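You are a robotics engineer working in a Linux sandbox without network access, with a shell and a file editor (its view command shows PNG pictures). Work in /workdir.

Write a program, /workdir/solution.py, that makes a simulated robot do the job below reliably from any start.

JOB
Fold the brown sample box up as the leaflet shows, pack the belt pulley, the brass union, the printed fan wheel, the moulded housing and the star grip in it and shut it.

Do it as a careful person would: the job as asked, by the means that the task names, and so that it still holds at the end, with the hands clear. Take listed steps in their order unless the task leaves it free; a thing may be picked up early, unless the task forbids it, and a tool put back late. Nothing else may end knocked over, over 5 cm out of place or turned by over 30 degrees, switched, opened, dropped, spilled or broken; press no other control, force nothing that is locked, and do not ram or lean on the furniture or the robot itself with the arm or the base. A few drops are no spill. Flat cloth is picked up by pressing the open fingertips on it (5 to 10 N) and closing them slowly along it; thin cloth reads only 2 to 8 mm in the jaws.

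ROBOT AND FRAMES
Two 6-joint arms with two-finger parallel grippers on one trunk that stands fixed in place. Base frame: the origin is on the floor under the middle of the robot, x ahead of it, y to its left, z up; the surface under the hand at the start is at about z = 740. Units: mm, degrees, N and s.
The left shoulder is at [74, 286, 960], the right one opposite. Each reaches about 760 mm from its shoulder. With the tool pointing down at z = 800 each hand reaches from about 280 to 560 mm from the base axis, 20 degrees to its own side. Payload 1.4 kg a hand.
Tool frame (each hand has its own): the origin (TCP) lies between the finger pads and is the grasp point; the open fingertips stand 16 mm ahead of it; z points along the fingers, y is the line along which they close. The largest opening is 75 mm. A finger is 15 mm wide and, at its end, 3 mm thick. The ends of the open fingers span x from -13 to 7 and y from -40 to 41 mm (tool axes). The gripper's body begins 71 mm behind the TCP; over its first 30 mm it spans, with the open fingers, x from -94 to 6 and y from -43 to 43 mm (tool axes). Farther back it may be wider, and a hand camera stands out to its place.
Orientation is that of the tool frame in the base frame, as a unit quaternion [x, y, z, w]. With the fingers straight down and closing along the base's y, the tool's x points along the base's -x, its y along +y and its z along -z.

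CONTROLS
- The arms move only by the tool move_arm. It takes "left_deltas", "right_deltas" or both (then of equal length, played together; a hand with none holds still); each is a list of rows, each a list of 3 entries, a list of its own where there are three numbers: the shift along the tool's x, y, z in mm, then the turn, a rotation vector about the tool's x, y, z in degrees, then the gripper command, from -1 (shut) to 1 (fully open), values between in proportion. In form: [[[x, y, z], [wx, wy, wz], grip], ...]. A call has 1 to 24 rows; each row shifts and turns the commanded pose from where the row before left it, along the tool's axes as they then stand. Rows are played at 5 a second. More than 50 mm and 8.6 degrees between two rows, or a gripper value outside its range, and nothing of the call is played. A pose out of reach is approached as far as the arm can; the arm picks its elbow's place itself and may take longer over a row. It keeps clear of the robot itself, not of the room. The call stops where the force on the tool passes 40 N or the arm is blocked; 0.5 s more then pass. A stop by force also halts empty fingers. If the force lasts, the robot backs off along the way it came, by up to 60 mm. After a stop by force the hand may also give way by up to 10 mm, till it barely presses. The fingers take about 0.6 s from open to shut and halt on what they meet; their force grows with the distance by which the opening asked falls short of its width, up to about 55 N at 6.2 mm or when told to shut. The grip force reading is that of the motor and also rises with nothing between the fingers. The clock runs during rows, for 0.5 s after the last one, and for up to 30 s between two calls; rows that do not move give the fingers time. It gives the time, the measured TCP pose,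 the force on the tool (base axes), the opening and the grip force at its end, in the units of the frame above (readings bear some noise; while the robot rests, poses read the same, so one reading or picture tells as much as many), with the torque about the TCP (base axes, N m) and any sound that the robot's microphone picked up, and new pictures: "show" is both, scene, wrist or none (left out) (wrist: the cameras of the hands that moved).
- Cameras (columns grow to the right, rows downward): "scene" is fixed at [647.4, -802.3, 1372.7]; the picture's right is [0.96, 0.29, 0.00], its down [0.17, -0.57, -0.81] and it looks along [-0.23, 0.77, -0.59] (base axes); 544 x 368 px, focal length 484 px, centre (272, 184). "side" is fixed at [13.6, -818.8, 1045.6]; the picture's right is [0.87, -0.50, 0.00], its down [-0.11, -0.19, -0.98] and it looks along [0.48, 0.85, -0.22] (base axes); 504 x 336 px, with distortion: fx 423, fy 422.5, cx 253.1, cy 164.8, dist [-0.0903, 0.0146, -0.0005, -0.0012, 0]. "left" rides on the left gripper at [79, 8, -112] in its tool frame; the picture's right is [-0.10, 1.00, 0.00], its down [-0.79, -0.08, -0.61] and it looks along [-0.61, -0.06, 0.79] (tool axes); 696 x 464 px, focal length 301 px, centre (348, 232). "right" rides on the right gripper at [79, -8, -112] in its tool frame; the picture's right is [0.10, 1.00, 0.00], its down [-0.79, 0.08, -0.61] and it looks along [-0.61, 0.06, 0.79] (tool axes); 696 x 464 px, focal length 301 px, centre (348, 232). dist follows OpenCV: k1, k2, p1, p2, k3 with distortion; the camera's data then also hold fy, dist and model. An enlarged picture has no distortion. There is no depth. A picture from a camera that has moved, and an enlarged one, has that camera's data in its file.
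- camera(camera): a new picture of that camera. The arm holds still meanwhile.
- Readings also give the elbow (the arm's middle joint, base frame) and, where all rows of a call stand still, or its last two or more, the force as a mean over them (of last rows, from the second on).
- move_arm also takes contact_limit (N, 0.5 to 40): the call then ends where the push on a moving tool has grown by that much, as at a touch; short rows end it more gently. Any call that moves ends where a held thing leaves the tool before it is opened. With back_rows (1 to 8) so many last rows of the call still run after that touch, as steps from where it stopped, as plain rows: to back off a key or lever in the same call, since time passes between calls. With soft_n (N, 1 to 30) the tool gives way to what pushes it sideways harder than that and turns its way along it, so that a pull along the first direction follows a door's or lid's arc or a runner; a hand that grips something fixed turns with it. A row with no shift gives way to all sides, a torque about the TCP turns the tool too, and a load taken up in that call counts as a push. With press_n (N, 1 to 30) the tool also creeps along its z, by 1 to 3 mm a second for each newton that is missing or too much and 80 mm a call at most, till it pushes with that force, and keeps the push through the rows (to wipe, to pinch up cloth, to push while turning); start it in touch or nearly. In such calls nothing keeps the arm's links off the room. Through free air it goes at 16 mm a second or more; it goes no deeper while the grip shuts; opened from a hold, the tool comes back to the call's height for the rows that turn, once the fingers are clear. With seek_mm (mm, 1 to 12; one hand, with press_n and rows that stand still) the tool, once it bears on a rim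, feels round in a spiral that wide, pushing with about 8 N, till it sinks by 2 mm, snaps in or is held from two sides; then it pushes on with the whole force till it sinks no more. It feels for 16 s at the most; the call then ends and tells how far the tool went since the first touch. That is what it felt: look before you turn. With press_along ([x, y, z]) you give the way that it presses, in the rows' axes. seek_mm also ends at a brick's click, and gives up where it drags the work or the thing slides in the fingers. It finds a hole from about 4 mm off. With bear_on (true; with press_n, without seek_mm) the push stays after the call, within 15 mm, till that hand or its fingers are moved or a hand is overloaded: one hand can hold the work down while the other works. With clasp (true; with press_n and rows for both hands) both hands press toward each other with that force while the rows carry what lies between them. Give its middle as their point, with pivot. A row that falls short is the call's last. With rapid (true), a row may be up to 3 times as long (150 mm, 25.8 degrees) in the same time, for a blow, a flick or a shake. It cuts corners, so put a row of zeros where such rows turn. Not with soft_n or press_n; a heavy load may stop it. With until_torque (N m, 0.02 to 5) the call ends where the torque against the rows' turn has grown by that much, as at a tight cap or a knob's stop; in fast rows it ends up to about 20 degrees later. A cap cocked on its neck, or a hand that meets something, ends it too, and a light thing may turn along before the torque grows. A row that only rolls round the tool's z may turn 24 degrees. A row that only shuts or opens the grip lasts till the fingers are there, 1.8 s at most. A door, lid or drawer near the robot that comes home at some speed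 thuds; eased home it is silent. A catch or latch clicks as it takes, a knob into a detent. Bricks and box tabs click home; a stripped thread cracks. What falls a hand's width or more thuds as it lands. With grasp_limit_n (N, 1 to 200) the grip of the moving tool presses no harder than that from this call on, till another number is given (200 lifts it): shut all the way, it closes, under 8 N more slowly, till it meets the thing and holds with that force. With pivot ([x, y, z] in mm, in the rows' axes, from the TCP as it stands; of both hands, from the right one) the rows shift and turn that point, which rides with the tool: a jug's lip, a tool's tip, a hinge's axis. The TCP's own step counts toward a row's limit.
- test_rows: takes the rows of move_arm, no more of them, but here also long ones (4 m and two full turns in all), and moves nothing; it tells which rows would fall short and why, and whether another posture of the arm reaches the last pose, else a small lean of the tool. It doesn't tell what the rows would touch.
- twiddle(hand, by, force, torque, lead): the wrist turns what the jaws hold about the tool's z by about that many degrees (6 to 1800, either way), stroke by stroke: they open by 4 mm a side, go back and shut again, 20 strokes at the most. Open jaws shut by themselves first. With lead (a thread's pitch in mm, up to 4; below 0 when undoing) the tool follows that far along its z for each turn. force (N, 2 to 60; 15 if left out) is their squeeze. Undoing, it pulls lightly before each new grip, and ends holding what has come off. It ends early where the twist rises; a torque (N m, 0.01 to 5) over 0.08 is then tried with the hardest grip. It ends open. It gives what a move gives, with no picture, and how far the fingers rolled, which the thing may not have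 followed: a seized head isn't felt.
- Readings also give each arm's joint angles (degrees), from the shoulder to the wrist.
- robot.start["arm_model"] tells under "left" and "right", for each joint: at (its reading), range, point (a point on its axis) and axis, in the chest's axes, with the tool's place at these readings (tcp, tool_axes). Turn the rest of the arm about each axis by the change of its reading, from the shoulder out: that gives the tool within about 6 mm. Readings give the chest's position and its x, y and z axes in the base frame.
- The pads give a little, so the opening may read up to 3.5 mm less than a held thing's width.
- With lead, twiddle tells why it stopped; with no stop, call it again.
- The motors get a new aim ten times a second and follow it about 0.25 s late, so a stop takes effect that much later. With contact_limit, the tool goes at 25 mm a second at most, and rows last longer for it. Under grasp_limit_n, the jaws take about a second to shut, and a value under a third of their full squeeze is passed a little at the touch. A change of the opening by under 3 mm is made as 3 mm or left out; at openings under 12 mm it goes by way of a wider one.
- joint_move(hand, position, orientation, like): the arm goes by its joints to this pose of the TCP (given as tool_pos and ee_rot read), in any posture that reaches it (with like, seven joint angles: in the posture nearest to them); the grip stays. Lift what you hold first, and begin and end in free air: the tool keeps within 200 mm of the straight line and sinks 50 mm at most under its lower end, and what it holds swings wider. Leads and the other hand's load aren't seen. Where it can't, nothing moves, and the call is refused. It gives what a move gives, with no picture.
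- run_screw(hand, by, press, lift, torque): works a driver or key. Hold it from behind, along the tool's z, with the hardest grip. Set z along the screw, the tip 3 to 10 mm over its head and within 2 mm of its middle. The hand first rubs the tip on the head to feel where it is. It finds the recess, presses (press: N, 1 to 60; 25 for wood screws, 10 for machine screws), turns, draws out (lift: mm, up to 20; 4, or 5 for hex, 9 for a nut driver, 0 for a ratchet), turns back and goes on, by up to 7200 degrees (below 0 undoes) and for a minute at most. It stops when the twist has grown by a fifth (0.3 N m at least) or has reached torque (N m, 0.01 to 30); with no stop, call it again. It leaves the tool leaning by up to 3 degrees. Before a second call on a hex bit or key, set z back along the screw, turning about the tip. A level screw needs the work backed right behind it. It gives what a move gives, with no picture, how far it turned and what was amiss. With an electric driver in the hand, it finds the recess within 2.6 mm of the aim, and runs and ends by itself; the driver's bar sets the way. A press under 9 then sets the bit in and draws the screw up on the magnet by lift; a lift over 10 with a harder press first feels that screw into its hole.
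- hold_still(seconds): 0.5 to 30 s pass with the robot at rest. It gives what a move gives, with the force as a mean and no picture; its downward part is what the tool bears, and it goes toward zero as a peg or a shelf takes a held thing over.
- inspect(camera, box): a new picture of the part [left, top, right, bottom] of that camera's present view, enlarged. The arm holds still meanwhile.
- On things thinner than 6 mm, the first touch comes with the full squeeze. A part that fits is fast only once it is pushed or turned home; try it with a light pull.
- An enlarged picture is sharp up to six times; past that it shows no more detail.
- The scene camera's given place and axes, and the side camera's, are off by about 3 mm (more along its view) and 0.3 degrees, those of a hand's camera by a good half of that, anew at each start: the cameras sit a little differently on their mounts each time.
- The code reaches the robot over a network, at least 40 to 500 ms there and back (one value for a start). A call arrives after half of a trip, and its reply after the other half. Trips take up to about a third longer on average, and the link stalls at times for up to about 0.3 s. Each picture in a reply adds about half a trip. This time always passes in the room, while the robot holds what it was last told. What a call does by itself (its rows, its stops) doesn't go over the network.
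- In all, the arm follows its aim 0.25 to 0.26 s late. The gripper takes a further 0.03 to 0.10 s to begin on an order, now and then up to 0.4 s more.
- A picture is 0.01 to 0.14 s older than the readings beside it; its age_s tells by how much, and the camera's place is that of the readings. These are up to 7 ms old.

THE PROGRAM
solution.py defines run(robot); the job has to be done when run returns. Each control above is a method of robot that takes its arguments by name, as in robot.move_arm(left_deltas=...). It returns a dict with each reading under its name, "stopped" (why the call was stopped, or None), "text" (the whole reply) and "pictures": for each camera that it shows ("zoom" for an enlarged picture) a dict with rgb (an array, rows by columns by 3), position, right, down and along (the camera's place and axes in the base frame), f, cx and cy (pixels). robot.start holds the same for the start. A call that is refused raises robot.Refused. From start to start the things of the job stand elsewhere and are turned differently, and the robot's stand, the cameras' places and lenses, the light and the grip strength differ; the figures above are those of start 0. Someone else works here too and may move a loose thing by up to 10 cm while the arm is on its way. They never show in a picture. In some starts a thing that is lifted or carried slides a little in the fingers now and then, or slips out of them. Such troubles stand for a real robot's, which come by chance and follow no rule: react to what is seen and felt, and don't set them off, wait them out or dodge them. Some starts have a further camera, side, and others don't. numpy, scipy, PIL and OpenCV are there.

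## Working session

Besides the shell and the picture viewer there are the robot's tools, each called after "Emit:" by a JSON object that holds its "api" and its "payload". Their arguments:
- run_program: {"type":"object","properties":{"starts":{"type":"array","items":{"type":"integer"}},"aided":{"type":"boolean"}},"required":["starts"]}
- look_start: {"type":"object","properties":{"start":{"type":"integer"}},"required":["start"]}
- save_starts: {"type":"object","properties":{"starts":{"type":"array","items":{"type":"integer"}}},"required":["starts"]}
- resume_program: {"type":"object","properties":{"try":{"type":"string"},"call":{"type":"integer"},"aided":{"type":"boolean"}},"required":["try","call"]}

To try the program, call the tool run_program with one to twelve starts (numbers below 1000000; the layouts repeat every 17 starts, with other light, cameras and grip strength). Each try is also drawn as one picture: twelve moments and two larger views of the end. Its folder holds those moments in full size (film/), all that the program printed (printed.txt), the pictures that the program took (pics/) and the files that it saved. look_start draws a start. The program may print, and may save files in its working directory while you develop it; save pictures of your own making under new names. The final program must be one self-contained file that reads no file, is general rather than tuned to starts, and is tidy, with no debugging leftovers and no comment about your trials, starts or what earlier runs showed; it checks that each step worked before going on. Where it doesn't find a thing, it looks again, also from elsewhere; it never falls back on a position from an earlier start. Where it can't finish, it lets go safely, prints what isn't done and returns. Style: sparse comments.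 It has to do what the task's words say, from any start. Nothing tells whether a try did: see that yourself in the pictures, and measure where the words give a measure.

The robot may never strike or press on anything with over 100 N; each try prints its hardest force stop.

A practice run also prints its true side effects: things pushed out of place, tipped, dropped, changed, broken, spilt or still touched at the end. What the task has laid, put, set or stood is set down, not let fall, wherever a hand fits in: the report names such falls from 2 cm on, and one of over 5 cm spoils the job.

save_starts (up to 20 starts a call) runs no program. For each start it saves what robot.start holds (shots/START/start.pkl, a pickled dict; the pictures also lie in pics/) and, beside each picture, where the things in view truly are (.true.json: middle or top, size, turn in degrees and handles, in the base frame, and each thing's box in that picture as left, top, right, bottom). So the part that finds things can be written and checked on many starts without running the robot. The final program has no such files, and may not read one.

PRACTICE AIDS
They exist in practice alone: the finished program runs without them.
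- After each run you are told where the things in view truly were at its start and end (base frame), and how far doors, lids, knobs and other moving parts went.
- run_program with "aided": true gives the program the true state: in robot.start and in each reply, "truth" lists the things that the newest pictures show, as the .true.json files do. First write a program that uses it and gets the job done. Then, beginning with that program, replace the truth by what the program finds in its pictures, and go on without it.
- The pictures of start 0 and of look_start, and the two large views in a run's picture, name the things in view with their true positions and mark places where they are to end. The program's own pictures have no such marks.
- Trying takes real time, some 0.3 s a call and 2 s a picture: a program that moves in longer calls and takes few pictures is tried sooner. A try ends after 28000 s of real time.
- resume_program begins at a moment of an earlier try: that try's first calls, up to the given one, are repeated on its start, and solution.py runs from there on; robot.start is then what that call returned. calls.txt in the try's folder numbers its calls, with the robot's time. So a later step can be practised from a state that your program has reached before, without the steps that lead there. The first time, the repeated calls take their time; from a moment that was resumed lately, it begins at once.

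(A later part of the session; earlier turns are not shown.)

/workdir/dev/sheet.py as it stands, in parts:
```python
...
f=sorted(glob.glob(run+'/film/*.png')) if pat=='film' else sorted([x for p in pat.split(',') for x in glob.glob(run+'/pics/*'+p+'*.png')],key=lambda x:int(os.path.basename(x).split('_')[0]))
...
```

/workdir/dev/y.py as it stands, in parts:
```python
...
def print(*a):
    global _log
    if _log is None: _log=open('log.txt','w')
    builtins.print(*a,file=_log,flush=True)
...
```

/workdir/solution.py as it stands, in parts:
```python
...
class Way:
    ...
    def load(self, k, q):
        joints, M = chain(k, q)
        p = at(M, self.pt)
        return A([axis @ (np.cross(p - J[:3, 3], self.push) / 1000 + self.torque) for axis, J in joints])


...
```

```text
truly, parts that move: brown sample box left side turns from 90 (shut) to 0 (open) degrees: 0 at the start, -0.1 to 134.6 on the way, 89.4 at the end; brown sample box left front ear turns from 90 (shut) to 0 (open) degrees: -0 at the start, -0.9 to 119.2 on the way, 89.6 at the end; brown sample box left back ear turns from 90 (shut) to 0 (open) degrees: 0 at the start, -0.9 to 172 on the way, 90.1 at the end; brown sample box inner wall turns from 90 (shut) to 0 (open) degrees: 0 at the start, 0 to 109.4 on the way, 94.2 at the end; brown sample box right front ear turns from 90 (shut) to 0 (open) degrees: -0 at the start, -3.5 to 113.9 on the way, 89.6 at the end; brown sample box wall top turns from 90 (shut) to 0 (open) degrees: -0 at the start, -0 to 96.2 on the way, 84.9 at the end; brown sample box front wall turns from 90 (shut) to 0 (open) degrees: -0 at the start, -0.1 to 90.7 on the way, 89.4 at the end; brown sample box left lid wing turns from 90 (shut) to 0 (open) degrees: 0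 at the start, 0 to 109.8 on the way, 61 at the end
Gave up: the box is not as expected. Not done: shut the lid.

start 3418: the program ran to its end; ended at 753 s after 266 calls; force stops 0; side effects: none; picture: runs/091_start3418/film.png
truly, at the start (base frame, mm): brown sample box middle [375.0, 113.0, 741.0], turned -85.0 degrees; belt pulley middle [332.0, 293.0, 748.0], turned -83.0 degrees; brown sample box inside top [377.0, 114.0, 743.0], turned -85.0 degrees; brass union middle [472.0, 333.0, 749.0], turned -13.0 degrees; printed fan wheel middle [320.0, -176.0, 749.0], turned -102.0 degrees; moulded housing middle [460.0, -194.0, 748.0], turned 52.0 degrees; star grip middle [368.0, -252.0, 749.0], turned -69.0 degrees; brown sample box left side middle [364.0, 227.0, 741.0], turned to 0.0 degrees (shut 90.0, open 0.0); brown sample box left front ear middle [271.0, 218.0, 741.0], turned to -0.0 degrees (shut 90.0, open 0.0); brown sample box front wall middle [284.0, 105.0, 741.0], turned to -0.0 degrees (shut 90.0, open 0.0); brown sample box left back ear middle [455.0, 235.0, 741.0], turned to 0.0 degrees (shut 90.0, open 0.0); brown sample box wall top middle [258.0, 102.0, 741.0], turned to -0.0 degrees (shut 90.0, open 0.0); brown sample box inner wall middle [233.0, 100.0, 741.0], turned to 0.0 degrees (shut 90.0, open 0.0); brown sample box back wall middle [467.0, 122.0, 741.0], turned to -0.0 degrees (shut 90.0, open 0.0); brown sample box right front ear middle [292.0, -9.0, 741.0], turned to -0.0 degrees (shut 90.0, open 0.0); brown sample box left lid wing middle [546.0, 234.0, 741.0], turned to 0.0 degrees (shut 90.0, open 0.0)
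truly, at the end (base frame, mm): brown sample box middle [332.0, 3.0, 741.0], turned -87.0 degrees; belt pulley middle [304.0, 45.0, 751.0], turned 160.0 degrees; brown sample box inside top [334.0, 3.0, 743.0], turned -87.0 degrees; brass union middle [359.0, 39.0, 752.0], turned 154.0 degrees; printed fan wheel middle [310.0, -51.0, 752.0], turned 90.0 degrees; moulded housing middle [318.0, 1.0, 751.0], turned 93.0 degrees; star grip middle [364.0, -21.0, 752.0], turned 77.0 degrees; brown sample box right side middle [337.0, -89.0, 764.0], turned to 89.5 degrees (shut 90.0, open 0.0); brown sample box left side middle [328.0, 94.0, 764.0], turned to 89.8 degrees (shut 90.0, open 0.0); brown sample box right lid wing middle [341.0, -81.0, 769.0], turned to 98.3 degrees (shut 90.0, open 0.0); brown sample box left lid wing middle [332.0, 86.0, 769.0], turned to 103.2 degrees (shut 90.0, open 0.0); brown sample box right front ear middle [270.0, -64.0, 764.0], turned to 89.6 degrees (shut 90.0, open 0.0); brown sample box left front ear middle [263.0, 62.0, 764.0], turned to 89.6 degrees (shut 90.0, open 0.0); brown sample box left back ear middle [395.0, 72.0, 764.0], turned to 89.4 degrees (shut 90.0, open 0.0); brown sample box right back ear middle [402.0, -60.0, 764.0], turned to 89.4 degrees (shut 90.0, open 0.0); brown sample box wall top middle [266.0, -1.0, 787.0], turned to 85.1 degrees (shut 90.0, open 0.0)
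truly, parts that move: brown sample box left side turns from 90 (shut) to 0 (open) degrees: 0 at the start, -0.1 to 135.9 on the way, 89.8 at the end; brown sample box left front ear turns from 90 (shut) to 0 (open) degrees: -0 at the start, -2.9 to 114.3 on the way, 89.6 at the end; brown sample box front wall turns from 90 (shut) to 0 (open) degrees: -0 at the start, -0.1 to 90.7 on the way, 89.4 at the end; brown sample box left back ear turns from 90 (shut) to 0 (open) degrees: 0 at the start, -2.9 to 171.8 on the way, 89.4 at the end; brown sample box wall top turns from 90 (shut) to 0 (open) degrees: -0 at the start, -0 to 96.4 on the way, 85.1 at the end; brown sample box inner wall turns from 90 (shut) to 0 (open) degrees: 0 at the start, 0 to 109.5 on the way, 93.9 at the end; brown sample box back wall turns from 90 (shut) to 0 (open) degrees: -0 at the start, -0.8 to 38.4 on the way, 31.7 at the end; brown sample box right front ear turns from 90 (shut) to 0 (open) degrees: -0 at the start, -3.1 to 113.3 on the way, 89.6 at the end
The box is folded, packed and shut.

start 3419: the program ran to its end; ended at 806 s after 264 calls; force stops 0; side effects: none; picture: runs/091_start3419/film.png
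truly, at the start (base frame, mm): brown sample box middle [339.0, -88.0, 741.0], turned -63.0 degrees; belt pulley middle [302.0, 163.0, 748.0], turned -105.0 degrees; brown sample box inside top [341.0, -87.0, 743.0], turned -63.0 degrees; brass union middle [423.0, 174.0, 749.0], turned 13.0 degrees; printed fan wheel middle [252.0, -282.0, 749.0], turned -109.0 degrees; moulded housing middle [346.0, -291.0, 748.0], turned 84.0 degrees; star grip middle [339.0, -355.0, 749.0], turned -93.0 degrees; brown sample box left side middle [288.0, 14.0, 741.0], turned to 0.0 degrees (shut 90.0, open 0.0); brown sample box left front ear middle [204.0, -28.0, 741.0], turned to -0.0 degrees (shut 90.0, open 0.0); brown sample box left back ear middle [370.0, 55.0, 741.0], turned to 0.0 degrees (shut 90.0, open 0.0); brown sample box front wall middle [257.0, -129.0, 741.0], turned to -0.0 degrees (shut 90.0, open 0.0); brown sample box back wall middle [421.0, -47.0, 741.0], turned to -0.0 degrees (shut 90.0, open 0.0); brown sample box wall top middle [234.0, -140.0, 741.0], turned to -0.0 degrees (shut 90.0, open 0.0); brown sample box right front ear middle [306.0, -232.0, 741.0], turned to -0.0 degrees (shut 90.0, open 0.0); brown sample box inner wall middle [211.0, -152.0, 741.0], turned to 0.0 degrees (shut 90.0, open 0.0); brown sample box left lid wing middle [455.0, 86.0, 741.0], turned to 0.0 degrees (shut 90.0, open 0.0)
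truly, at the end (base frame, mm): brown sample box middle [346.0, -7.0, 741.0], turned -90.0 degrees; belt pulley middle [320.0, 42.0, 751.0], turned 121.0 degrees; brown sample box inside top [348.0, -7.0, 743.0], turned -90.0 degrees; brass union middle [379.0, 24.0, 752.0], turned -151.0 degrees; printed fan wheel middle [322.0, -53.0, 752.0], turned 61.0 degrees; moulded housing middle [333.0, -3.0, 751.0], turned -90.0 degrees; star grip middle [378.0, -27.0, 752.0], turned 107.0 degrees; brown sample box right side middle [346.0, -98.0, 764.0], turned to 90.7 degrees (shut 90.0, open 0.0); brown sample box right lid wing middle [351.0, -91.0, 769.0], turned to 98.1 degrees (shut 90.0, open 0.0); brown sample box left side middle [346.0, 85.0, 764.0], turned to 89.5 degrees (shut 90.0, open 0.0); brown sample box left lid wing middle [351.0, 77.0, 770.0], turned to 103.2 degrees (shut 90.0, open 0.0); brown sample box right front ear middle [280.0, -69.0, 764.0], turned to 89.6 degrees (shut 90.0, open 0.0); brown sample box left front ear middle [280.0, 56.0, 764.0], turned to 89.6 degrees (shut 90.0, open 0.0); brown sample box right back ear middle [412.0, -72.0, 764.0], turned to 89.4 degrees (shut 90.0, open 0.0); brown sample box left back ear middle [412.0, 60.0, 764.0], turned to 89.4 degrees (shut 90.0, open 0.0); brown sample box wall top middle [280.0, -7.0, 787.0], turned to 83.7 degrees (shut 90.0, open 0.0)
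truly, parts that move: brown sample box left side turns from 90 (shut) to 0 (open) degrees: 0 at the start, -0.1 to 134.8 on the way, 89.5 at the end; brown sample box left front ear turns from 90 (shut) to 0 (open) degrees: -0 at the start, -1.1 to 119 on the way, 89.6 at the end; brown sample box left back ear turns from 90 (shut) to 0 (open) degrees: 0 at the start, -1.1 to 172 on the way, 89.4 at the end; brown sample box front wall turns from 90 (shut) to 0 (open) degrees: -0 at the start, -0.1 to 90.7 on the way, 89.4 at the end; brown sample box back wall turns from 90 (shut) to 0 (open) degrees: -0 at the start, -0.7 to 38.6 on the way, 28.3 at the end; brown sample box wall top turns from 90 (shut) to 0 (open) degrees: -0 at the start, -0 to 94.1 on the way, 83.7 at the end; brown sample box right front ear turns from 90 (shut) to 0 (open) degrees: -0 at the start, -2.7 to 113.8 on the way, 89.6 at the end; brown sample box inner wall turns from 90 (shut) to 0 (open) degrees: 0 at the start, 0 to 109 on the way, 95.3 at the end
The box is folded, packed and shut.

start 3420: the program ran to its end; ended at 1119 s after 373 calls; force stops 0; side effects: none; picture: runs/091_start3420/film.png
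truly, at the start (base frame, mm): brown sample box middle [409.0, 54.0, 741.0], turned -108.0 degrees; belt pulley middle [294.0, 273.0, 748.0], turned -103.0 degrees; brown sample box inside top [411.0, 53.0, 743.0], turned -108.0 degrees; brass union middle [395.0, 282.0, 749.0], turned 0.0 degrees; printed fan wheel middle [253.0, -198.0, 749.0], turned -80.0 degrees; moulded housing middle [362.0, -197.0, 748.0], turned 54.0 degrees; star grip middle [304.0, -349.0, 749.0], turned -100.0 degrees; brown sample box front wall middle [322.0, 81.0, 741.0], turned to -0.0 degrees (shut 90.0, open 0.0); brown sample box wall top middle [297.0, 89.0, 741.0], turned to -0.0 degrees (shut 90.0, open 0.0); brown sample box inner wall middle [273.0, 97.0, 741.0], turned to 0.0 degrees (shut 90.0, open 0.0); brown sample box right side middle [375.0, -55.0, 741.0], turned to 0.0 degrees (shut 90.0, open 0.0); brown sample box right front ear middle [285.0, -26.0, 741.0], turned to -0.0 degrees (shut 90.0, open 0.0); brown sample box left front ear middle [354.0, 191.0, 741.0], turned to -0.0 degrees (shut 90.0, open 0.0); brown sample box left side middle [444.0, 163.0, 741.0], turned to 0.0 degrees (shut 90.0, open 0.0); brown sample box right back ear middle [462.0, -82.0, 741.0], turned to 0.0 degrees (shut 90.0, open 0.0); brown sample box back wall middle [497.0, 26.0, 741.0], turned to -0.0 degrees (shut 90.0, open 0.0)
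truly, at the end (base frame, mm): brown sample box middle [344.0, -16.0, 741.0], turned -91.0 degrees; belt pulley middle [319.0, 30.0, 751.0], turned 136.0 degrees; brown sample box inside top [346.0, -16.0, 743.0], turned -91.0 degrees; brass union middle [375.0, 10.0, 752.0], turned -91.0 degrees; printed fan wheel middle [374.0, -40.0, 752.0], turned -10.0 degrees; moulded housing middle [331.0, -17.0, 751.0], turned 90.0 degrees; star grip middle [321.0, -63.0, 752.0], turned -36.0 degrees; brown sample box right side middle [343.0, -107.0, 764.0], turned to 90.2 degrees (shut 90.0, open 0.0); brown sample box right lid wing middle [349.0, -100.0, 766.0], turned to 98.6 degrees (shut 90.0, open 0.0); brown sample box right front ear middle [278.0, -78.0, 764.0], turned to 89.6 degrees (shut 90.0, open 0.0); brown sample box left side middle [345.0, 76.0, 764.0], turned to 90.0 degrees (shut 90.0, open 0.0); brown sample box left lid wing middle [350.0, 67.0, 767.0], turned to 103.2 degrees (shut 90.0, open 0.0); brown sample box right back ear middle [410.0, -82.0, 764.0], turned to 89.4 degrees (shut 90.0, open 0.0); brown sample box left front ear middle [279.0, 48.0, 764.0], turned to 89.6 degrees (shut 90.0, open 0.0); brown sample box wall top middle [278.0, -15.0, 787.0], turned to 85.6 degrees (shut 90.0, open 0.0); brown sample box left back ear middle [411.0, 50.0, 764.0], turned to 89.4 degrees (shut 90.0, open 0.0)
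truly, parts that move: brown sample box front wall turns from 90 (shut) to 0 (open) degrees: -0 at the start, -0.1 to 90.7 on the way, 89.4 at the end; brown sample box wall top turns from 90 (shut) to 0 (open) degrees: -0 at the start, -0 to 96.1 on the way, 85.6 at the end; brown sample box inner wall turns from 90 (shut) to 0 (open) degrees: 0 at the start, 0 to 106.3 on the way, 93.4 at the end; brown sample box right side turns from 90 (shut) to 0 (open) degrees: 0 at the start, -0.1 to 135.6 on the way, 90.2 at the end; brown sample box right front ear turns from 90 (shut) to 0 (open) degrees: -0 at the start, -2.3 to 112.9 on the way, 89.6 at the end; brown sample box left front ear turns from 90 (shut) to 0 (open) degrees: -0 at the start, -2.2 to 116.9 on the way, 89.6 at the end; brown sample box left side turns from 90 (shut) to 0 (open) degrees: 0 at the start, -0.1 to 135.5 on the way, 90 at the end; brown sample box right back ear turns from 90 (shut) to 0 (open) degrees: 0 at the start, -2.3 to 172 on the way, 89.4 at the end
The box is folded, packed and shut.

start 3421: the program ran to its end; ended at 720 s after 245 calls; force stops 0; side effects: none; picture: runs/091_start3421/film.png
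truly, at the start (base frame, mm): brown sample box middle [415.0, -12.0, 741.0], turned -87.0 degrees; belt pulley middle [312.0, 252.0, 748.0], turned -93.0 degrees; brown sample box inside top [417.0, -12.0, 743.0], turned -87.0 degrees; brass union middle [420.0, 229.0, 749.0], turned -16.0 degrees; printed fan wheel middle [243.0, -194.0, 749.0], turned -96.0 degrees; moulded housing middle [393.0, -239.0, 748.0], turned 61.0 degrees; star grip middle [308.0, -313.0, 749.0], turned -71.0 degrees; brown sample box left front ear middle [314.0, 96.0, 741.0], turned to -0.0 degrees (shut 90.0, open 0.0); brown sample box left side middle [408.0, 102.0, 741.0], turned to 0.0 degrees (shut 90.0, open 0.0); brown sample box front wall middle [324.0, -18.0, 741.0], turned to -0.0 degrees (shut 90.0, open 0.0); brown sample box wall top middle [298.0, -20.0, 741.0], turned to -0.0 degrees (shut 90.0, open 0.0); brown sample box inner wall middle [272.0, -21.0, 741.0], turned to 0.0 degrees (shut 90.0, open 0.0); brown sample box right front ear middle [328.0, -132.0, 741.0], turned to -0.0 degrees (shut 90.0, open 0.0); brown sample box left back ear middle [499.0, 107.0, 741.0], turned to 0.0 degrees (shut 90.0, open 0.0); brown sample box right side middle [422.0, -126.0, 741.0], turned to 0.0 degrees (shut 90.0, open 0.0); brown sample box back wall middle [507.0, -7.0, 741.0], turned to -0.0 degrees (shut 90.0, open 0.0)
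truly, at the end (base frame, mm): brown sample box middle [342.0, 5.0, 741.0], turned -90.0 degrees; belt pulley middle [319.0, 49.0, 751.0], turned 140.0 degrees; brown sample box inside top [344.0, 5.0, 743.0], turned -90.0 degrees; brass union middle [374.0, 32.0, 752.0], turned -90.0 degrees; printed fan wheel middle [373.0, -21.0, 752.0], turned 2.0 degrees; moulded housing middle [329.0, 5.0, 751.0], turned 90.0 degrees; star grip middle [317.0, -44.0, 752.0], turned 107.0 degrees; brown sample box left side middle [343.0, 96.0, 764.0], turned to 90.3 degrees (shut 90.0, open 0.0); brown sample box right side middle [342.0, -86.0, 764.0], turned to 91.1 degrees (shut 90.0, open 0.0); brown sample box left lid wing middle [348.0, 88.0, 767.0], turned to 103.2 degrees (shut 90.0, open 0.0); brown sample box right lid wing middle [347.0, -80.0, 766.0], turned to 97.7 degrees (shut 90.0, open 0.0); brown sample box left front ear middle [277.0, 68.0, 764.0], turned to 89.6 degrees (shut 90.0, open 0.0); brown sample box right front ear middle [276.0, -57.0, 763.0], turned to 89.6 degrees (shut 90.0, open 0.0); brown sample box left back ear middle [408.0, 71.0, 764.0], turned to 89.4 degrees (shut 90.0, open 0.0); brown sample box right back ear middle [408.0, -61.0, 763.0], turned to 89.4 degrees (shut 90.0, open 0.0); brown sample box wall top middle [276.0, 5.0, 787.0], turned to 84.5 degrees (shut 90.0, open 0.0)
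truly, parts that move: brown sample box left front ear turns from 90 (shut) to 0 (open) degrees: -0 at the start, -3.3 to 116.5 on the way, 89.6 at the end; brown sample box left side turns from 90 (shut) to 0 (open) degrees: 0 at the start, -0.1 to 136.1 on the way, 90.3 at the end; brown sample box front wall turns from 90 (shut) to 0 (open) degrees: -0 at the start, -0.1 to 90.7 on the way, 89.4 at the end; brown sample box wall top turns from 90 (shut) to 0 (open) degrees: -0 at the start, -0 to 96.3 on the way, 84.5 at the end; brown sample box inner wall turns from 90 (shut) to 0 (open) degrees: 0 at the start, 0 to 105.8 on the way, 94.6 at the end; brown sample box right front ear turns from 90 (shut) to 0 (open) degrees: -0 at the start, -2.9 to 113.2 on the way, 89.6 at the end; brown sample box left back ear turns from 90 (shut) to 0 (open) degrees: 0 at the start, -3.2 to 170.8 on the way, 89.4 at the end; brown sample box right side turns from 90 (shut) to 0 (open) degrees: 0 at the start, -0.1 to 135.9 on the way, 91.1 at the end
The box is folded, packed and shut.

start 3422: the program ran to its end; ended at 797 s after 274 calls; force stops 0; side effects: none; picture: runs/091_start3422/film.png
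truly, at the start (base frame, mm): brown sample box middle [279.0, 120.0, 741.0], turned -80.0 degrees; belt pulley middle [248.0, 306.0, 748.0], turned -101.0 degrees; brown sample box inside top [280.0, 120.0, 743.0], turned -80.0 degrees; brass union middle [384.0, 323.0, 749.0], turned 8.0 degrees; printed fan wheel middle [255.0, -187.0, 749.0], turned -70.0 degrees; moulded housing middle [353.0, -193.0, 748.0], turned 71.0 degrees; star grip middle [307.0, -301.0, 749.0], turned -94.0 degrees; brown sample box back wall middle [369.0, 136.0, 741.0], turned to -0.0 degrees (shut 90.0, open 0.0); brown sample box right front ear middle [205.0, -8.0, 741.0], turned to -0.0 degrees (shut 90.0, open 0.0); brown sample box left side middle [259.0, 233.0, 741.0], turned to 0.0 degrees (shut 90.0, open 0.0); brown sample box right side middle [298.0, 8.0, 741.0], turned to 0.0 degrees (shut 90.0, open 0.0); brown sample box left back ear middle [349.0, 248.0, 741.0], turned to 0.0 degrees (shut 90.0, open 0.0); brown sample box front wall middle [188.0, 104.0, 741.0], turned to -0.0 degrees (shut 90.0, open 0.0); brown sample box wall top middle [163.0, 100.0, 741.0], turned to -0.0 degrees (shut 90.0, open 0.0); brown sample box left front ear middle [166.0, 216.0, 741.0], turned to -0.0 degrees (shut 90.0, open 0.0); brown sample box lid middle [454.0, 151.0, 741.0], turned to -0.0 degrees (shut 90.0, open 0.0)
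truly, at the end (base frame, mm): brown sample box middle [359.0, 6.0, 741.0], turned -90.0 degrees; belt pulley middle [389.0, 34.0, 751.0], turned 112.0 degrees; moulded housing middle [391.0, -21.0, 751.0], turned 89.0 degrees; star grip middle [332.0, -40.0, 752.0], turned 71.0 degrees; brown sample box left side middle [360.0, 98.0, 764.0], turned to 90.9 degrees (shut 90.0, open 0.0); brown sample box right side middle [359.0, -85.0, 764.0], turned to 90.3 degrees (shut 90.0, open 0.0); brown sample box right lid wing middle [364.0, -78.0, 766.0], turned to 99.1 degrees (shut 90.0, open 0.0); brown sample box left front ear middle [294.0, 70.0, 764.0], turned to 89.6 degrees (shut 90.0, open 0.0); brown sample box right front ear middle [293.0, -56.0, 764.0], turned to 89.6 degrees (shut 90.0, open 0.0); brown sample box left back ear middle [426.0, 72.0, 764.0], turned to 89.4 degrees (shut 90.0, open 0.0); brown sample box right back ear middle [425.0, -60.0, 764.0], turned to 89.4 degrees (shut 90.0, open 0.0); brown sample box wall top middle [293.0, 7.0, 787.0], turned to 83.6 degrees (shut 90.0, open 0.0); brown sample box lid middle [366.0, 6.0, 783.0], turned to 95.5 degrees (shut 90.0, open 0.0); brown sample box inner wall middle [297.0, 7.0, 765.0], turned to 95.4 degrees (shut 90.0, open 0.0); brown sample box front wall middle [290.0, 7.0, 764.0], turned to 89.4 degrees (shut 90.0, open 0.0); brown sample box lid flap middle [302.0, 7.0, 762.0], turned to 84.1 degrees (shut 90.0, open 0.0)
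truly, parts that move: brown sample box back wall turns from 90 (shut) to 0 (open) degrees: -0 at the start, -0.7 to 38.6 on the way, 27.6 at the end; brown sample box right front ear turns from 90 (shut) to 0 (open) degrees: -0 at the start, -1.4 to 112.9 on the way, 89.6 at the end; brown sample box left side turns from 90 (shut) to 0 (open) degrees: 0 at the start, -0.1 to 135.9 on the way, 90.9 at the end; brown sample box right side turns from 90 (shut) to 0 (open) degrees: 0 at the start, -0.1 to 134.9 on the way, 90.3 at the end; brown sample box left back ear turns from 90 (shut) to 0 (open) degrees: 0 at the start, -3 to 171.5 on the way, 89.4 at the end; brown sample box front wall turns from 90 (shut) to 0 (open) degrees: -0 at the start, -0.1 to 90.7 on the way, 89.4 at the end; brown sample box wall top turns from 90 (shut) to 0 (open) degrees: -0 at the start, -0 to 94 on the way, 83.6 at the end; brown sample box left front ear turns from 90 (shut) to 0 (open) degrees: -0 at the start, -3 to 116.8 on the way, 89.6 at the end
The box is folded, packed and shut.

start 3423: the program ran to its end; ended at 761 s after 264 calls; force stops 0; side effects: none; picture: runs/091_start3423/film.png
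truly, at the start (base frame, mm): brown sample box middle [473.0, 77.0, 741.0], turned -85.0 degrees; belt pulley middle [316.0, 365.0, 748.0], turned -71.0 degrees; brown sample box inside top [475.0, 78.0, 743.0], turned -85.0 degrees; brass union middle [428.0, 376.0, 749.0], turned 1.0 degrees; printed fan wheel middle [335.0, -113.0, 749.0], turned -101.0 degrees; moulded housing middle [439.0, -145.0, 748.0], turned 111.0 degrees; star grip middle [401.0, -229.0, 749.0], turned -103.0 degrees; brown sample box left front ear middle [368.0, 182.0, 741.0], turned to -0.0 degrees (shut 90.0, open 0.0); brown sample box left side middle [462.0, 191.0, 741.0], turned to 0.0 degrees (shut 90.0, open 0.0); brown sample box front wall middle [382.0, 69.0, 741.0], turned to -0.0 degrees (shut 90.0, open 0.0); brown sample box wall top middle [356.0, 66.0, 741.0], turned to -0.0 degrees (shut 90.0, open 0.0); brown sample box right front ear middle [390.0, -45.0, 741.0], turned to -0.0 degrees (shut 90.0, open 0.0); brown sample box inner wall middle [331.0, 64.0, 741.0], turned to 0.0 degrees (shut 90.0, open 0.0); brown sample box left back ear middle [553.0, 199.0, 741.0], turned to 0.0 degrees (shut 90.0, open 0.0); brown sample box right side middle [484.0, -36.0, 741.0], turned to 0.0 degrees (shut 90.0, open 0.0); brown sample box back wall middle [564.0, 86.0, 741.0], turned to -0.0 degrees (shut 90.0, open 0.0)
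truly, at the end (base frame, mm): brown sample box middle [336.0, -2.0, 741.0], turned -90.0 degrees; belt pulley middle [312.0, 43.0, 751.0], turned 141.0 degrees; brown sample box inside top [338.0, -2.0, 743.0], turned -90.0 degrees; brass union middle [366.0, 23.0, 752.0], turned -90.0 degrees; printed fan wheel middle [313.0, -53.0, 752.0], turned 15.0 degrees; moulded housing middle [324.0, -7.0, 751.0], turned -90.0 degrees; star grip middle [370.0, -29.0, 752.0], turned -37.0 degrees; brown sample box left side middle [335.0, 89.0, 764.0], turned to 90.5 degrees (shut 90.0, open 0.0); brown sample box right side middle [337.0, -93.0, 764.0], turned to 90.0 degrees (shut 90.0, open 0.0); brown sample box left lid wing middle [341.0, 81.0, 767.0], turned to 103.2 degrees (shut 90.0, open 0.0); brown sample box right lid wing middle [342.0, -87.0, 766.0], turned to 97.6 degrees (shut 90.0, open 0.0); brown sample box left front ear middle [270.0, 60.0, 764.0], turned to 89.6 degrees (shut 90.0, open 0.0); brown sample box right front ear middle [271.0, -65.0, 764.0], turned to 89.6 degrees (shut 90.0, open 0.0); brown sample box left back ear middle [402.0, 65.0, 764.0], turned to 89.4 degrees (shut 90.0, open 0.0); brown sample box right back ear middle [403.0, -67.0, 764.0], turned to 89.4 degrees (shut 90.0, open 0.0); brown sample box wall top middle [270.0, -2.0, 787.0], turned to 86.0 degrees (shut 90.0, open 0.0)
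truly, parts that move: brown sample box left front ear turns from 90 (shut) to 0 (open) degrees: -0 at the start, -3.3 to 118.1 on the way, 89.6 at the end; brown sample box left side turns from 90 (shut) to 0 (open) degrees: 0 at the start, -0.1 to 136.1 on the way, 90.5 at the end; brown sample box front wall turns from 90 (shut) to 0 (open) degrees: -0 at the start, -0.1 to 90.7 on the way, 89.4 at the end; brown sample box wall top turns from 90 (shut) to 0 (open) degrees: -0 at the start, -0 to 96.8 on the way, 86 at the end; brown sample box right front ear turns from 90 (shut) to 0 (open) degrees: -0 at the start, -3 to 112.9 on the way, 89.6 at the end; brown sample box inner wall turns from 90 (shut) to 0 (open) degrees: 0 at the start, 0 to 108.5 on the way, 93.1 at the end; brown sample box left back ear turns from 90 (shut) to 0 (open) degrees: 0 at the start, -3.3 to 171 on the way, 89.4 at the end; brown sample box right side turns from 90 (shut) to 0 (open) degrees: 0 at the start, -0.1 to 135.9 on the way, 90 at the end
The box is folded, packed and shut.
```

View /workdir/runs/091_start3417/film.png

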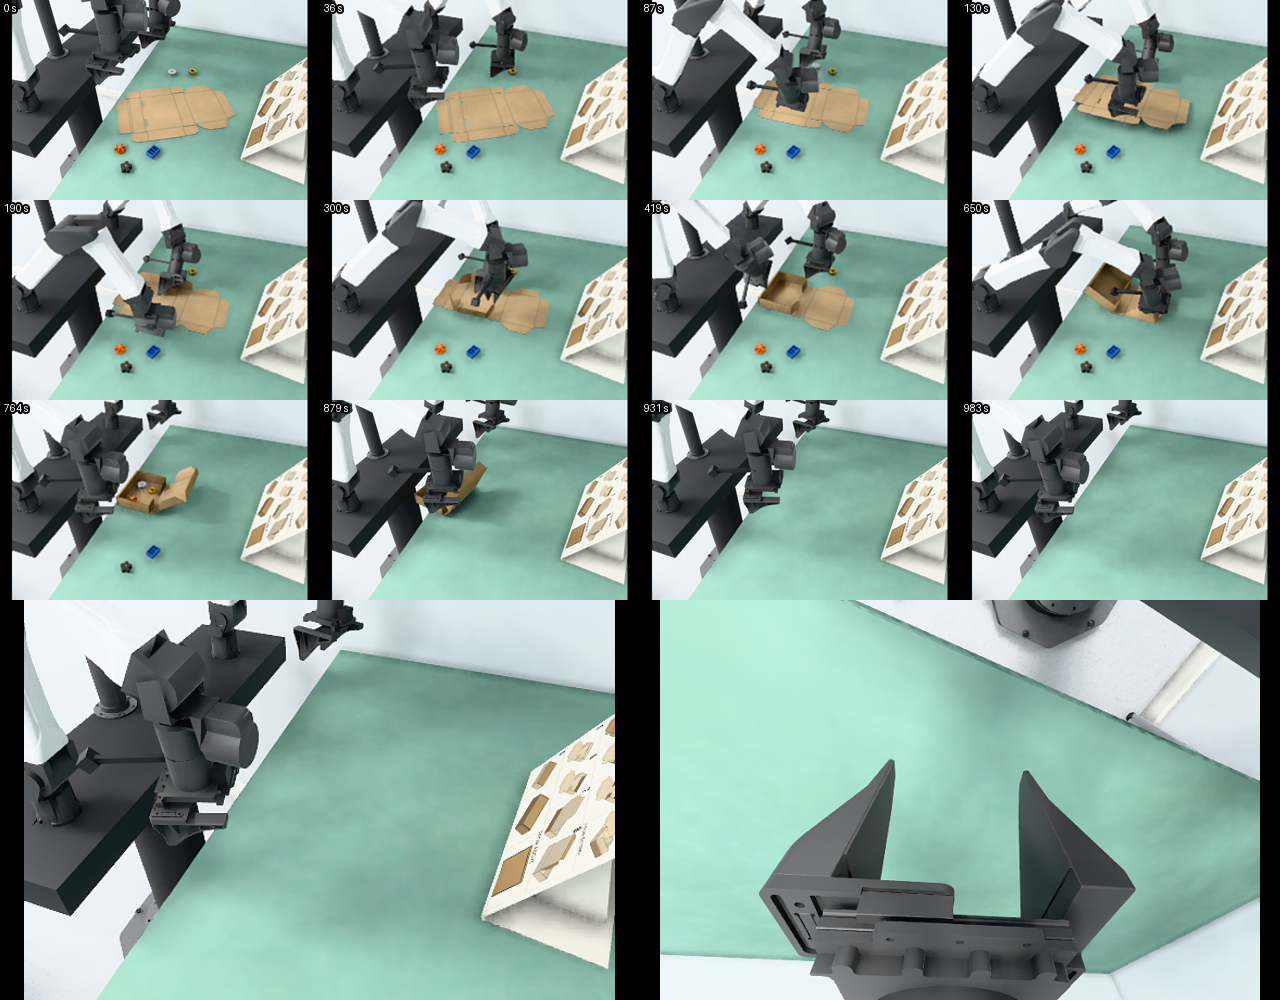

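```bash
cd /workdir; ls runs/091_start3417/pics | grep png | tr '\n' ' '; echo; tail -110 runs/091_start3417/calls.txt | awk '{printf "%s:%s:%s ", $1,$2,substr($4,1,4)}'; ls runs/091_start3417/film; cat dev/sheet.py
```

```text
000_left.png 000_right.png 000_scene.png 000_side.png 001_scene.png 002_left.png 002_right.png 003_left.png 003_right.png 005_left.png 005_right.png 008_left.png 008_right.png 009_left.png 009_right.png 011_left.png 012_left.png 013_left.png 015_left.png 023_left.png 025_left.png 026_left.png 027_left.png 029_right.png 030_right.png 031_right.png 033_right.png 034_left.png 034_right.png 044_left.png 044_right.png 045_left.png 045_right.png 054_left.png 054_right.png 056_left.png 056_right.png 071_left.png 071_right.png 081_left.png 081_right.png 082_left.png 082_right.png 091_left.png 091_right.png 100_left.png 100_right.png 101_left.png 101_right.png 118_left.png 118_right.png 119_left.png 119_right.png 135_left.png 135_right.png 136_left.png 136_right.png 144_left.png 144_right.png 167_left.png 167_right.png 172_left.png 181_right.png 186_right.png 194_right.png 202_left.png 202_right.png 240_left.png 240_right.png 248_left.png 248_right.png 249_left.png 249_right.png 250_left.png 250_right.png 287_left.png 287_right.png 288_left.png 288_right.png 289_left.png 290_left.png 295_left.png 299_left.png 300_left.png 304_left.png 309_left.png 310_right.png 311_right.png 315_right.png 319_right.png 322_right.png 326_right.png 330_right.png 331_left.png 332_right.png 333_right.png 337_right.png 341_left.png 341_right.png 345_left.png 345_right.png 348_left.png 359_left.png 359_right.png 360_scene.png 361_left.png 361_right.png 370_left.png 370_right.png 371_scene.png 372_left.png 372_right.png 373_scene.png 374_left.png 374_right.png 375_scene.png 384_left.png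 384_right.png 385_scene.png 386_left.png 386_right.png 387_scene.png 388_left.png 388_right.png 389_scene.png 390_left.png 390_right.png 391_left.png 392_left.png 393_left.png 394_left.png 395_right.png 396_right.png 397_right.png 398_right.png 399_left.png 399_right.png 400_left.png 400_right.png 
247:692.1:move 248:694.6:move 249:696.7:move 250:699.5:move 251:703.0:move 252:706.9:move 253:711.3:move 254:713.8:move 255:719.4:move 256:721.3:move 257:724.1:move 258:726.3:move 259:729.0:move 260:732.5:move 261:734.3:move 262:738.2:move 263:742.8:move 264:745.3:move 265:750.9:move 266:753.8:move 267:756.3:move 268:758.4:move 269:761.0:move 270:764.3:move 271:770.6:move 272:771.5:move 273:774.4:move 274:777.0:move 275:782.6:move 276:785.5:move 277:788.3:move 278:790.4:move 279:793.2:move 280:796.5:move 281:798.7:move 282:801.0:move 283:806.6:move 284:812.5:move 285:814.8:move 286:820.2:move 287:823.4:move 288:825.5:move 289:828.3:move 290:832.5:move 291:835.7:move 292:839.5:move 293:840.8:move 294:844.2:move 295:850.0:move 296:850.2:came 297:853.2:move 298:854.9:move 299:859.9:move 300:863.4:move 301:867.0:move 302:868.1:move 303:869.0:join 304:869.9:move 305:870.9:join 306:875.2:move 307:877.1:move 308:879.0:came 309:882.2:move 310:886.2:move 311:888.9:move 312:891.5:move 313:892.4:move 314:893.3:join 315:894.4:move 316:895.4:join 317:898.1:move 318:900.0:move 319:901.8:came 320:905.0:move 321:906.7:came 322:910.3:move 323:910.9:came 324:915.4:move 325:918.3:move 326:920.9:move 327:922.0:move 328:922.9:join 329:923.8:move 330:924.7:join 331:927.5:move 332:929.4:move 333:931.2:came 334:934.4:move 335:936.2:came 336:939.6:move 337:940.1:came 338:943.7:move 339:947.2:move 340:949.6:move 341:952.3:move 342:955.1:move 343:957.7:move 344:960.4:move 345:963.1:move 346:965.8:move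 347:970.0:move 348:971.1:move 349:973.6:move 350:974.5:move 351:975.4:move 352:976.9:move 353:977.8:join 354:978.8:move 355:979.7:join 356:982.4:move 00_0s.png
01_36s.png
02_87s.png
03_130s.png
04_190s.png
05_300s.png
06_419s.png
07_650s.png
08_764s.png
09_879s.png
10_931s.png
11_983s.png
import sys,glob,cv2,numpy as np,os
run=sorted(glob.glob('/workdir/runs/'+(sys.argv[1] if sys.argv[1]!='.' else '')+'*'))[-1];pat=sys.argv[2];sel=sys.argv[3] if len(sys.argv)>3 else ':';cols=int(sys.argv[4]) if len(sys.argv)>4 else 4
f=sorted(glob.glob(run+'/film/*.png')) if pat=='film' else sorted([x for p in pat.split(',') for x in glob.glob(run+'/pics/*'+p+'*.png')],key=lambda x:int(os.path.basename(x).split('_')[0]))
if sel.startswith('n'): 
    a,b=[int(x) for x in sel[1:].split('-')];f=[x for x in f if a<=int(os.path.basename(x).split('_')[0])<=b]
else: f=eval('f['+sel+']') if ':' in sel else [f[int(i)] for i in sel.split(',')]
w=min(696,1600//cols);h=w*2//3;ims=[]
for x in f:
    im=cv2.resize(cv2.imread(x),(w,h),interpolation=cv2.INTER_AREA);cv2.putText(im,os.path.basename(x)[:-4],(3,15),0,.5,(0,0,255),1);ims.append(im)
while len(ims)%cols: ims.append(ims[0]*0)
cv2.imwrite('/workdir/tmp/a.png',np.vstack([np.hstack(ims[i:i+cols]) for i in range(0,len(ims),cols)]));print(run,len(f))
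```

```bash
cd /workdir && python3 dev/sheet.py 091_start3417 left,right,scene n341-372 4
```

```text
/workdir/runs/091_start3417 15
```

View /workdir/tmp/a.png

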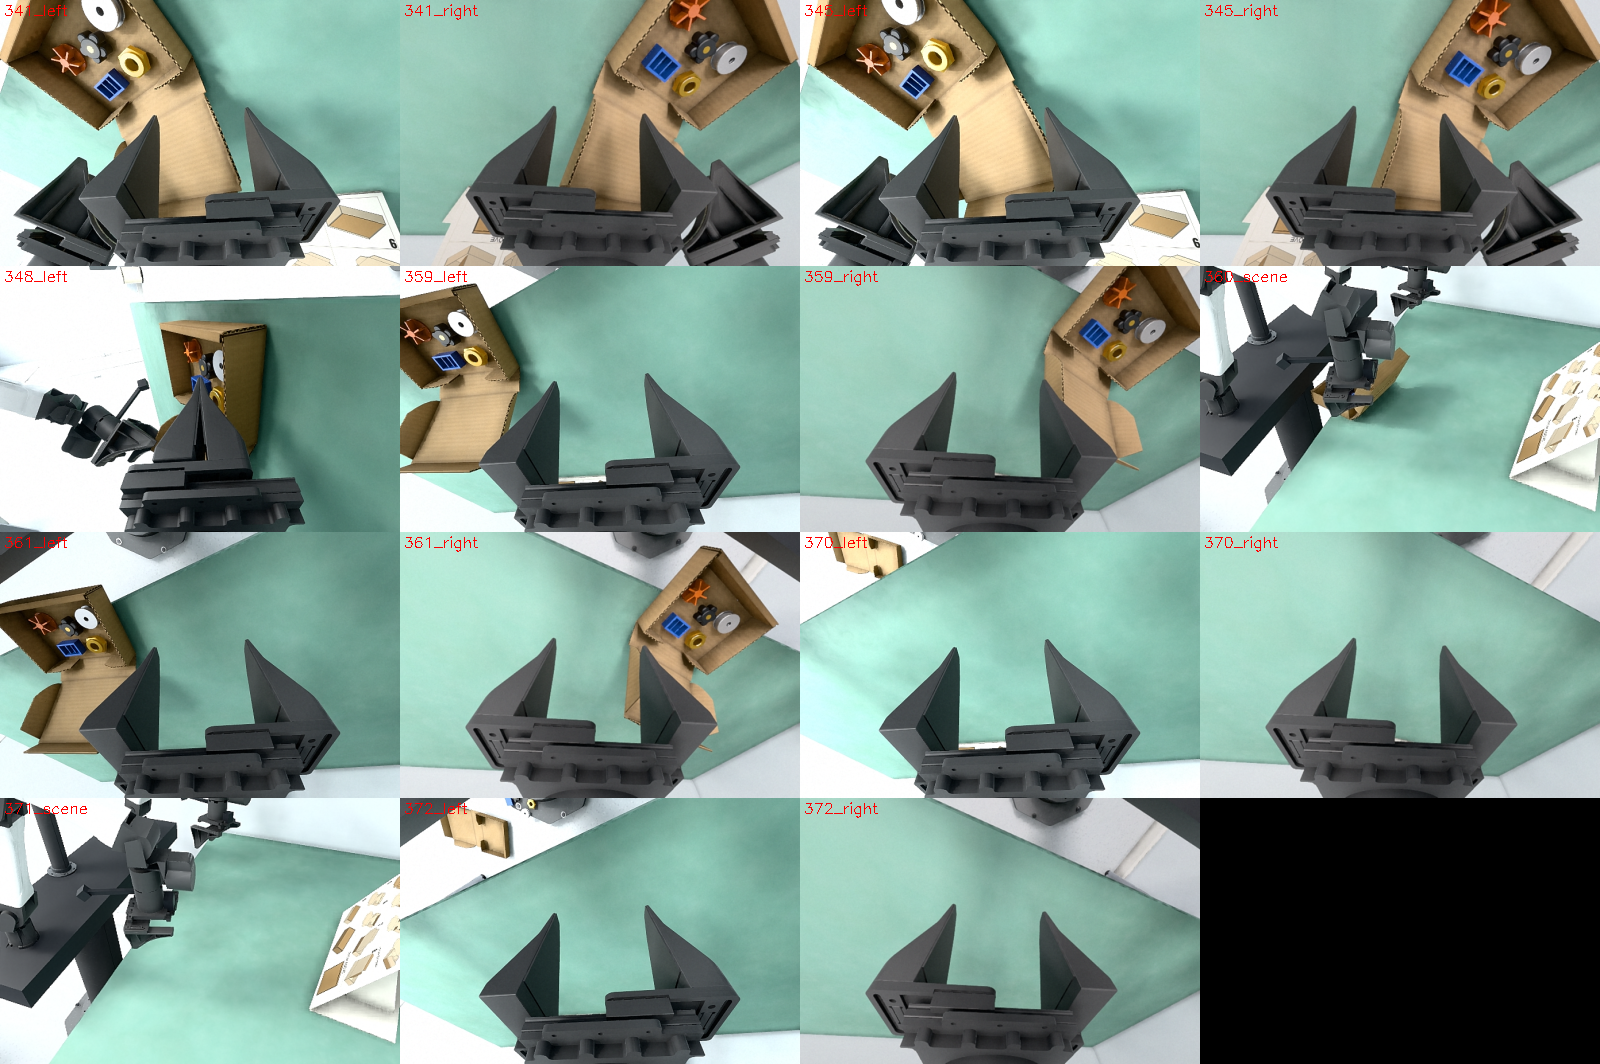

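```bash
cd /workdir && ls runs/091_start3415/pics | grep png | tail -50 | tr '\n' ' '; echo; tail -75 runs/091_start3415/calls.txt | awk '{printf "%s:%s:%s ", $1,$2,substr($4,1,4)}'; ls runs/091_start3415/film
```

```text
042_left.png 042_right.png 058_left.png 058_right.png 068_left.png 068_right.png 070_left.png 070_right.png 079_left.png 079_right.png 089_left.png 089_right.png 090_left.png 090_right.png 107_left.png 107_right.png 108_left.png 108_right.png 124_left.png 124_right.png 125_left.png 125_right.png 133_left.png 133_right.png 163_left.png 163_right.png 167_left.png 177_right.png 182_right.png 190_right.png 198_left.png 198_right.png 206_left.png 206_right.png 207_left.png 207_right.png 208_left.png 208_right.png 221_left.png 221_right.png 222_left.png 222_right.png 223_left.png 223_right.png 236_left.png 236_right.png 237_left.png 237_right.png 239_left.png 239_right.png 
132:369.9:move 133:372.6:move 134:376.8:move 135:379.2:move 136:381.2:move 137:385.5:move 138:388.2:move 139:391.4:move 140:392.4:move 141:395.1:move 142:399.3:move 143:401.7:move 144:405.0:move 145:408.6:move 146:410.8:move 147:413.1:move 148:415.3:move 149:419.8:move 150:424.0:move 151:428.0:move 152:433.9:move 153:437.7:move 154:438.9:move 155:442.9:move 156:446.5:move 157:448.5:move 158:453.8:move 159:457.5:move 160:458.3:move 161:459.1:join 162:459.9:move 163:460.7:join 164:463.3:move 165:464.9:move 166:467.6:move 167:471.3:move 168:475.2:move 169:477.8:move 170:482.2:move 171:486.1:move 172:487.2:move 173:490.6:move 174:491.4:move 175:492.2:join 176:493.4:move 177:494.2:join 178:499.3:move 179:500.9:move 180:503.8:move 181:507.5:move 182:511.4:move 183:514.6:move 184:518.9:move 185:522.7:move 186:523.9:move 187:527.2:move 188:528.0:move 189:528.8:join 190:530.0:move 191:530.8:join 192:535.9:move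 193:537.5:move 194:540.2:move 195:543.8:move 196:547.6:move 197:550.4:move 198:554.7:move 199:558.5:move 200:559.7:move 201:563.0:move 202:563.8:move 203:564.6:join 204:565.8:move 205:566.6:join 206:571.6:move 00_0s.png
01_20s.png
02_56s.png
03_81s.png
04_107s.png
05_135s.png
06_180s.png
07_233s.png
08_295s.png
09_368s.png
10_482s.png
11_572s.png
```

View /workdir/runs/091_start3415/film.png

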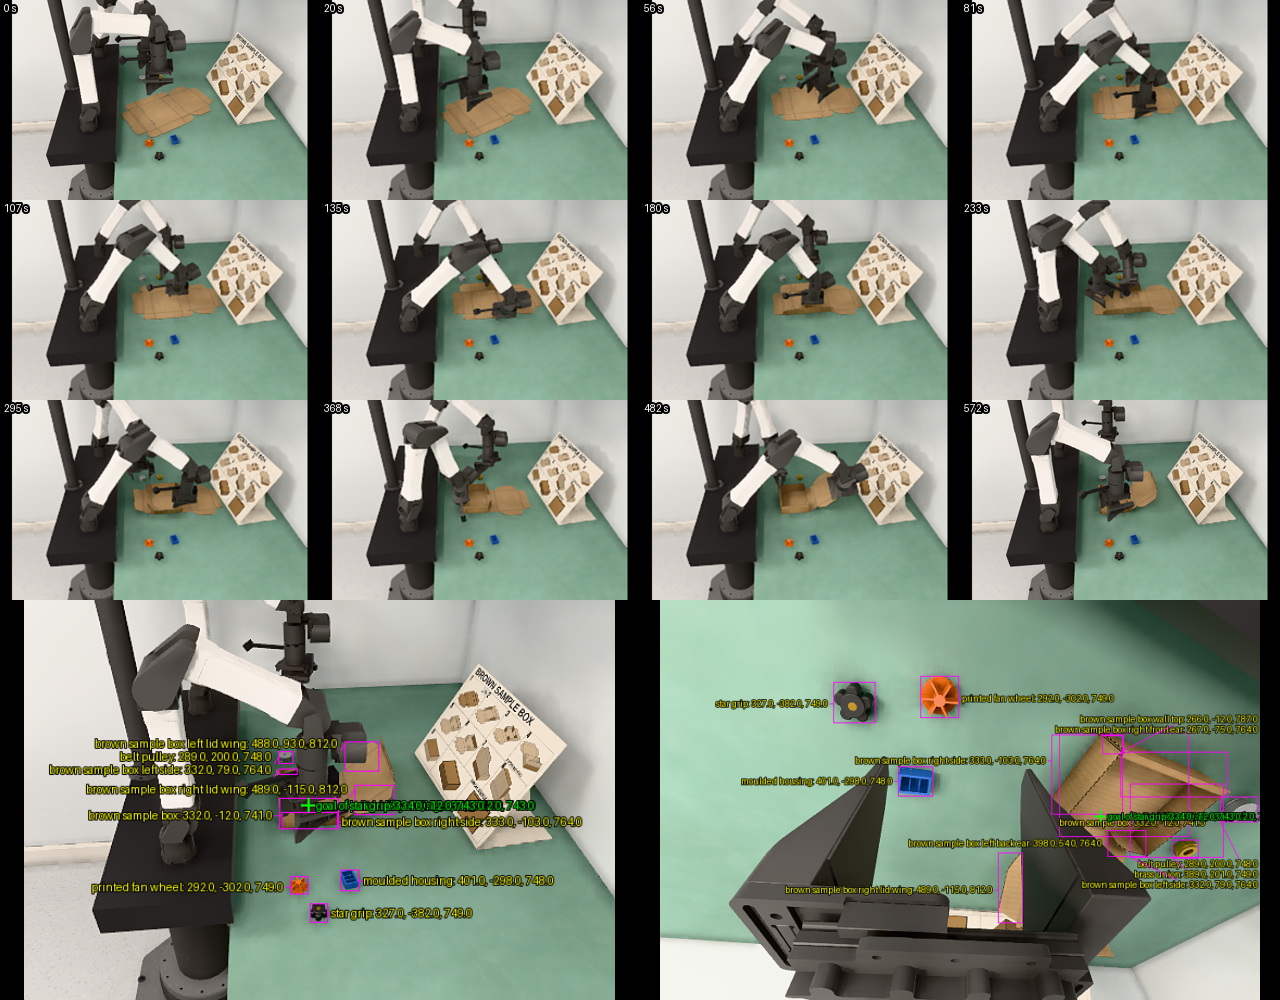

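```bash
cd /workdir && python3 dev/sheet.py 091_start3415 left,right n182-223 4; grep -n "def fold_tuck" -A28 solution.py | head -5; sed -n 140,160p runs/091_start3415/calls.txt | tr '\n' ';'; for f in 190_right 198_right 206_right; do python3 -c "
import json;d=json.load(open('runs/091_start3415/pics/$f.json'));print({k:d[k] for k in d if k in('position','clock','time','age_s')}, list(d))"; done
```

```text
/workdir/runs/091_start3415 16
1323:    def fold_tuck(self):
1324-        """Lifts the lid on one finger till the tuck lies in line with the jaws, then pinches and turns it."""
1325-        k, low = 'right', self.world.angle('back')
1326-        self.take_hold(OTHER[k])
1327-
140 392.4 s move_arm;141 395.1 s move_arm;142 399.3 s move_arm;143 401.7 s move_arm;144 405.0 s move_arm;145 408.6 s move_arm;146 410.8 s move_arm;147 413.1 s move_arm;148 415.3 s move_arm;149 419.8 s move_arm;150 424.0 s move_arm;151 428.0 s move_arm;152 433.9 s move_arm;153 437.7 s move_arm;154 438.9 s move_arm;155 442.9 s move_arm;156 446.5 s move_arm;157 448.5 s move_arm;158 453.8 s move_arm;159 457.5 s move_arm;160 458.3 s move_arm;{'position': [398.9, -196.1, 959.5], 'age_s': 0.113} ['position', 'right', 'down', 'along', 'f', 'cx', 'cy', 'age_s']
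{'position': [408.0, -193.5, 959.8], 'age_s': 0.101} ['position', 'right', 'down', 'along', 'f', 'cx', 'cy', 'age_s']
{'position': [271.3, -288.6, 1028.9], 'age_s': 0.123} ['position', 'right', 'down', 'along', 'f', 'cx', 'cy', 'age_s']
```

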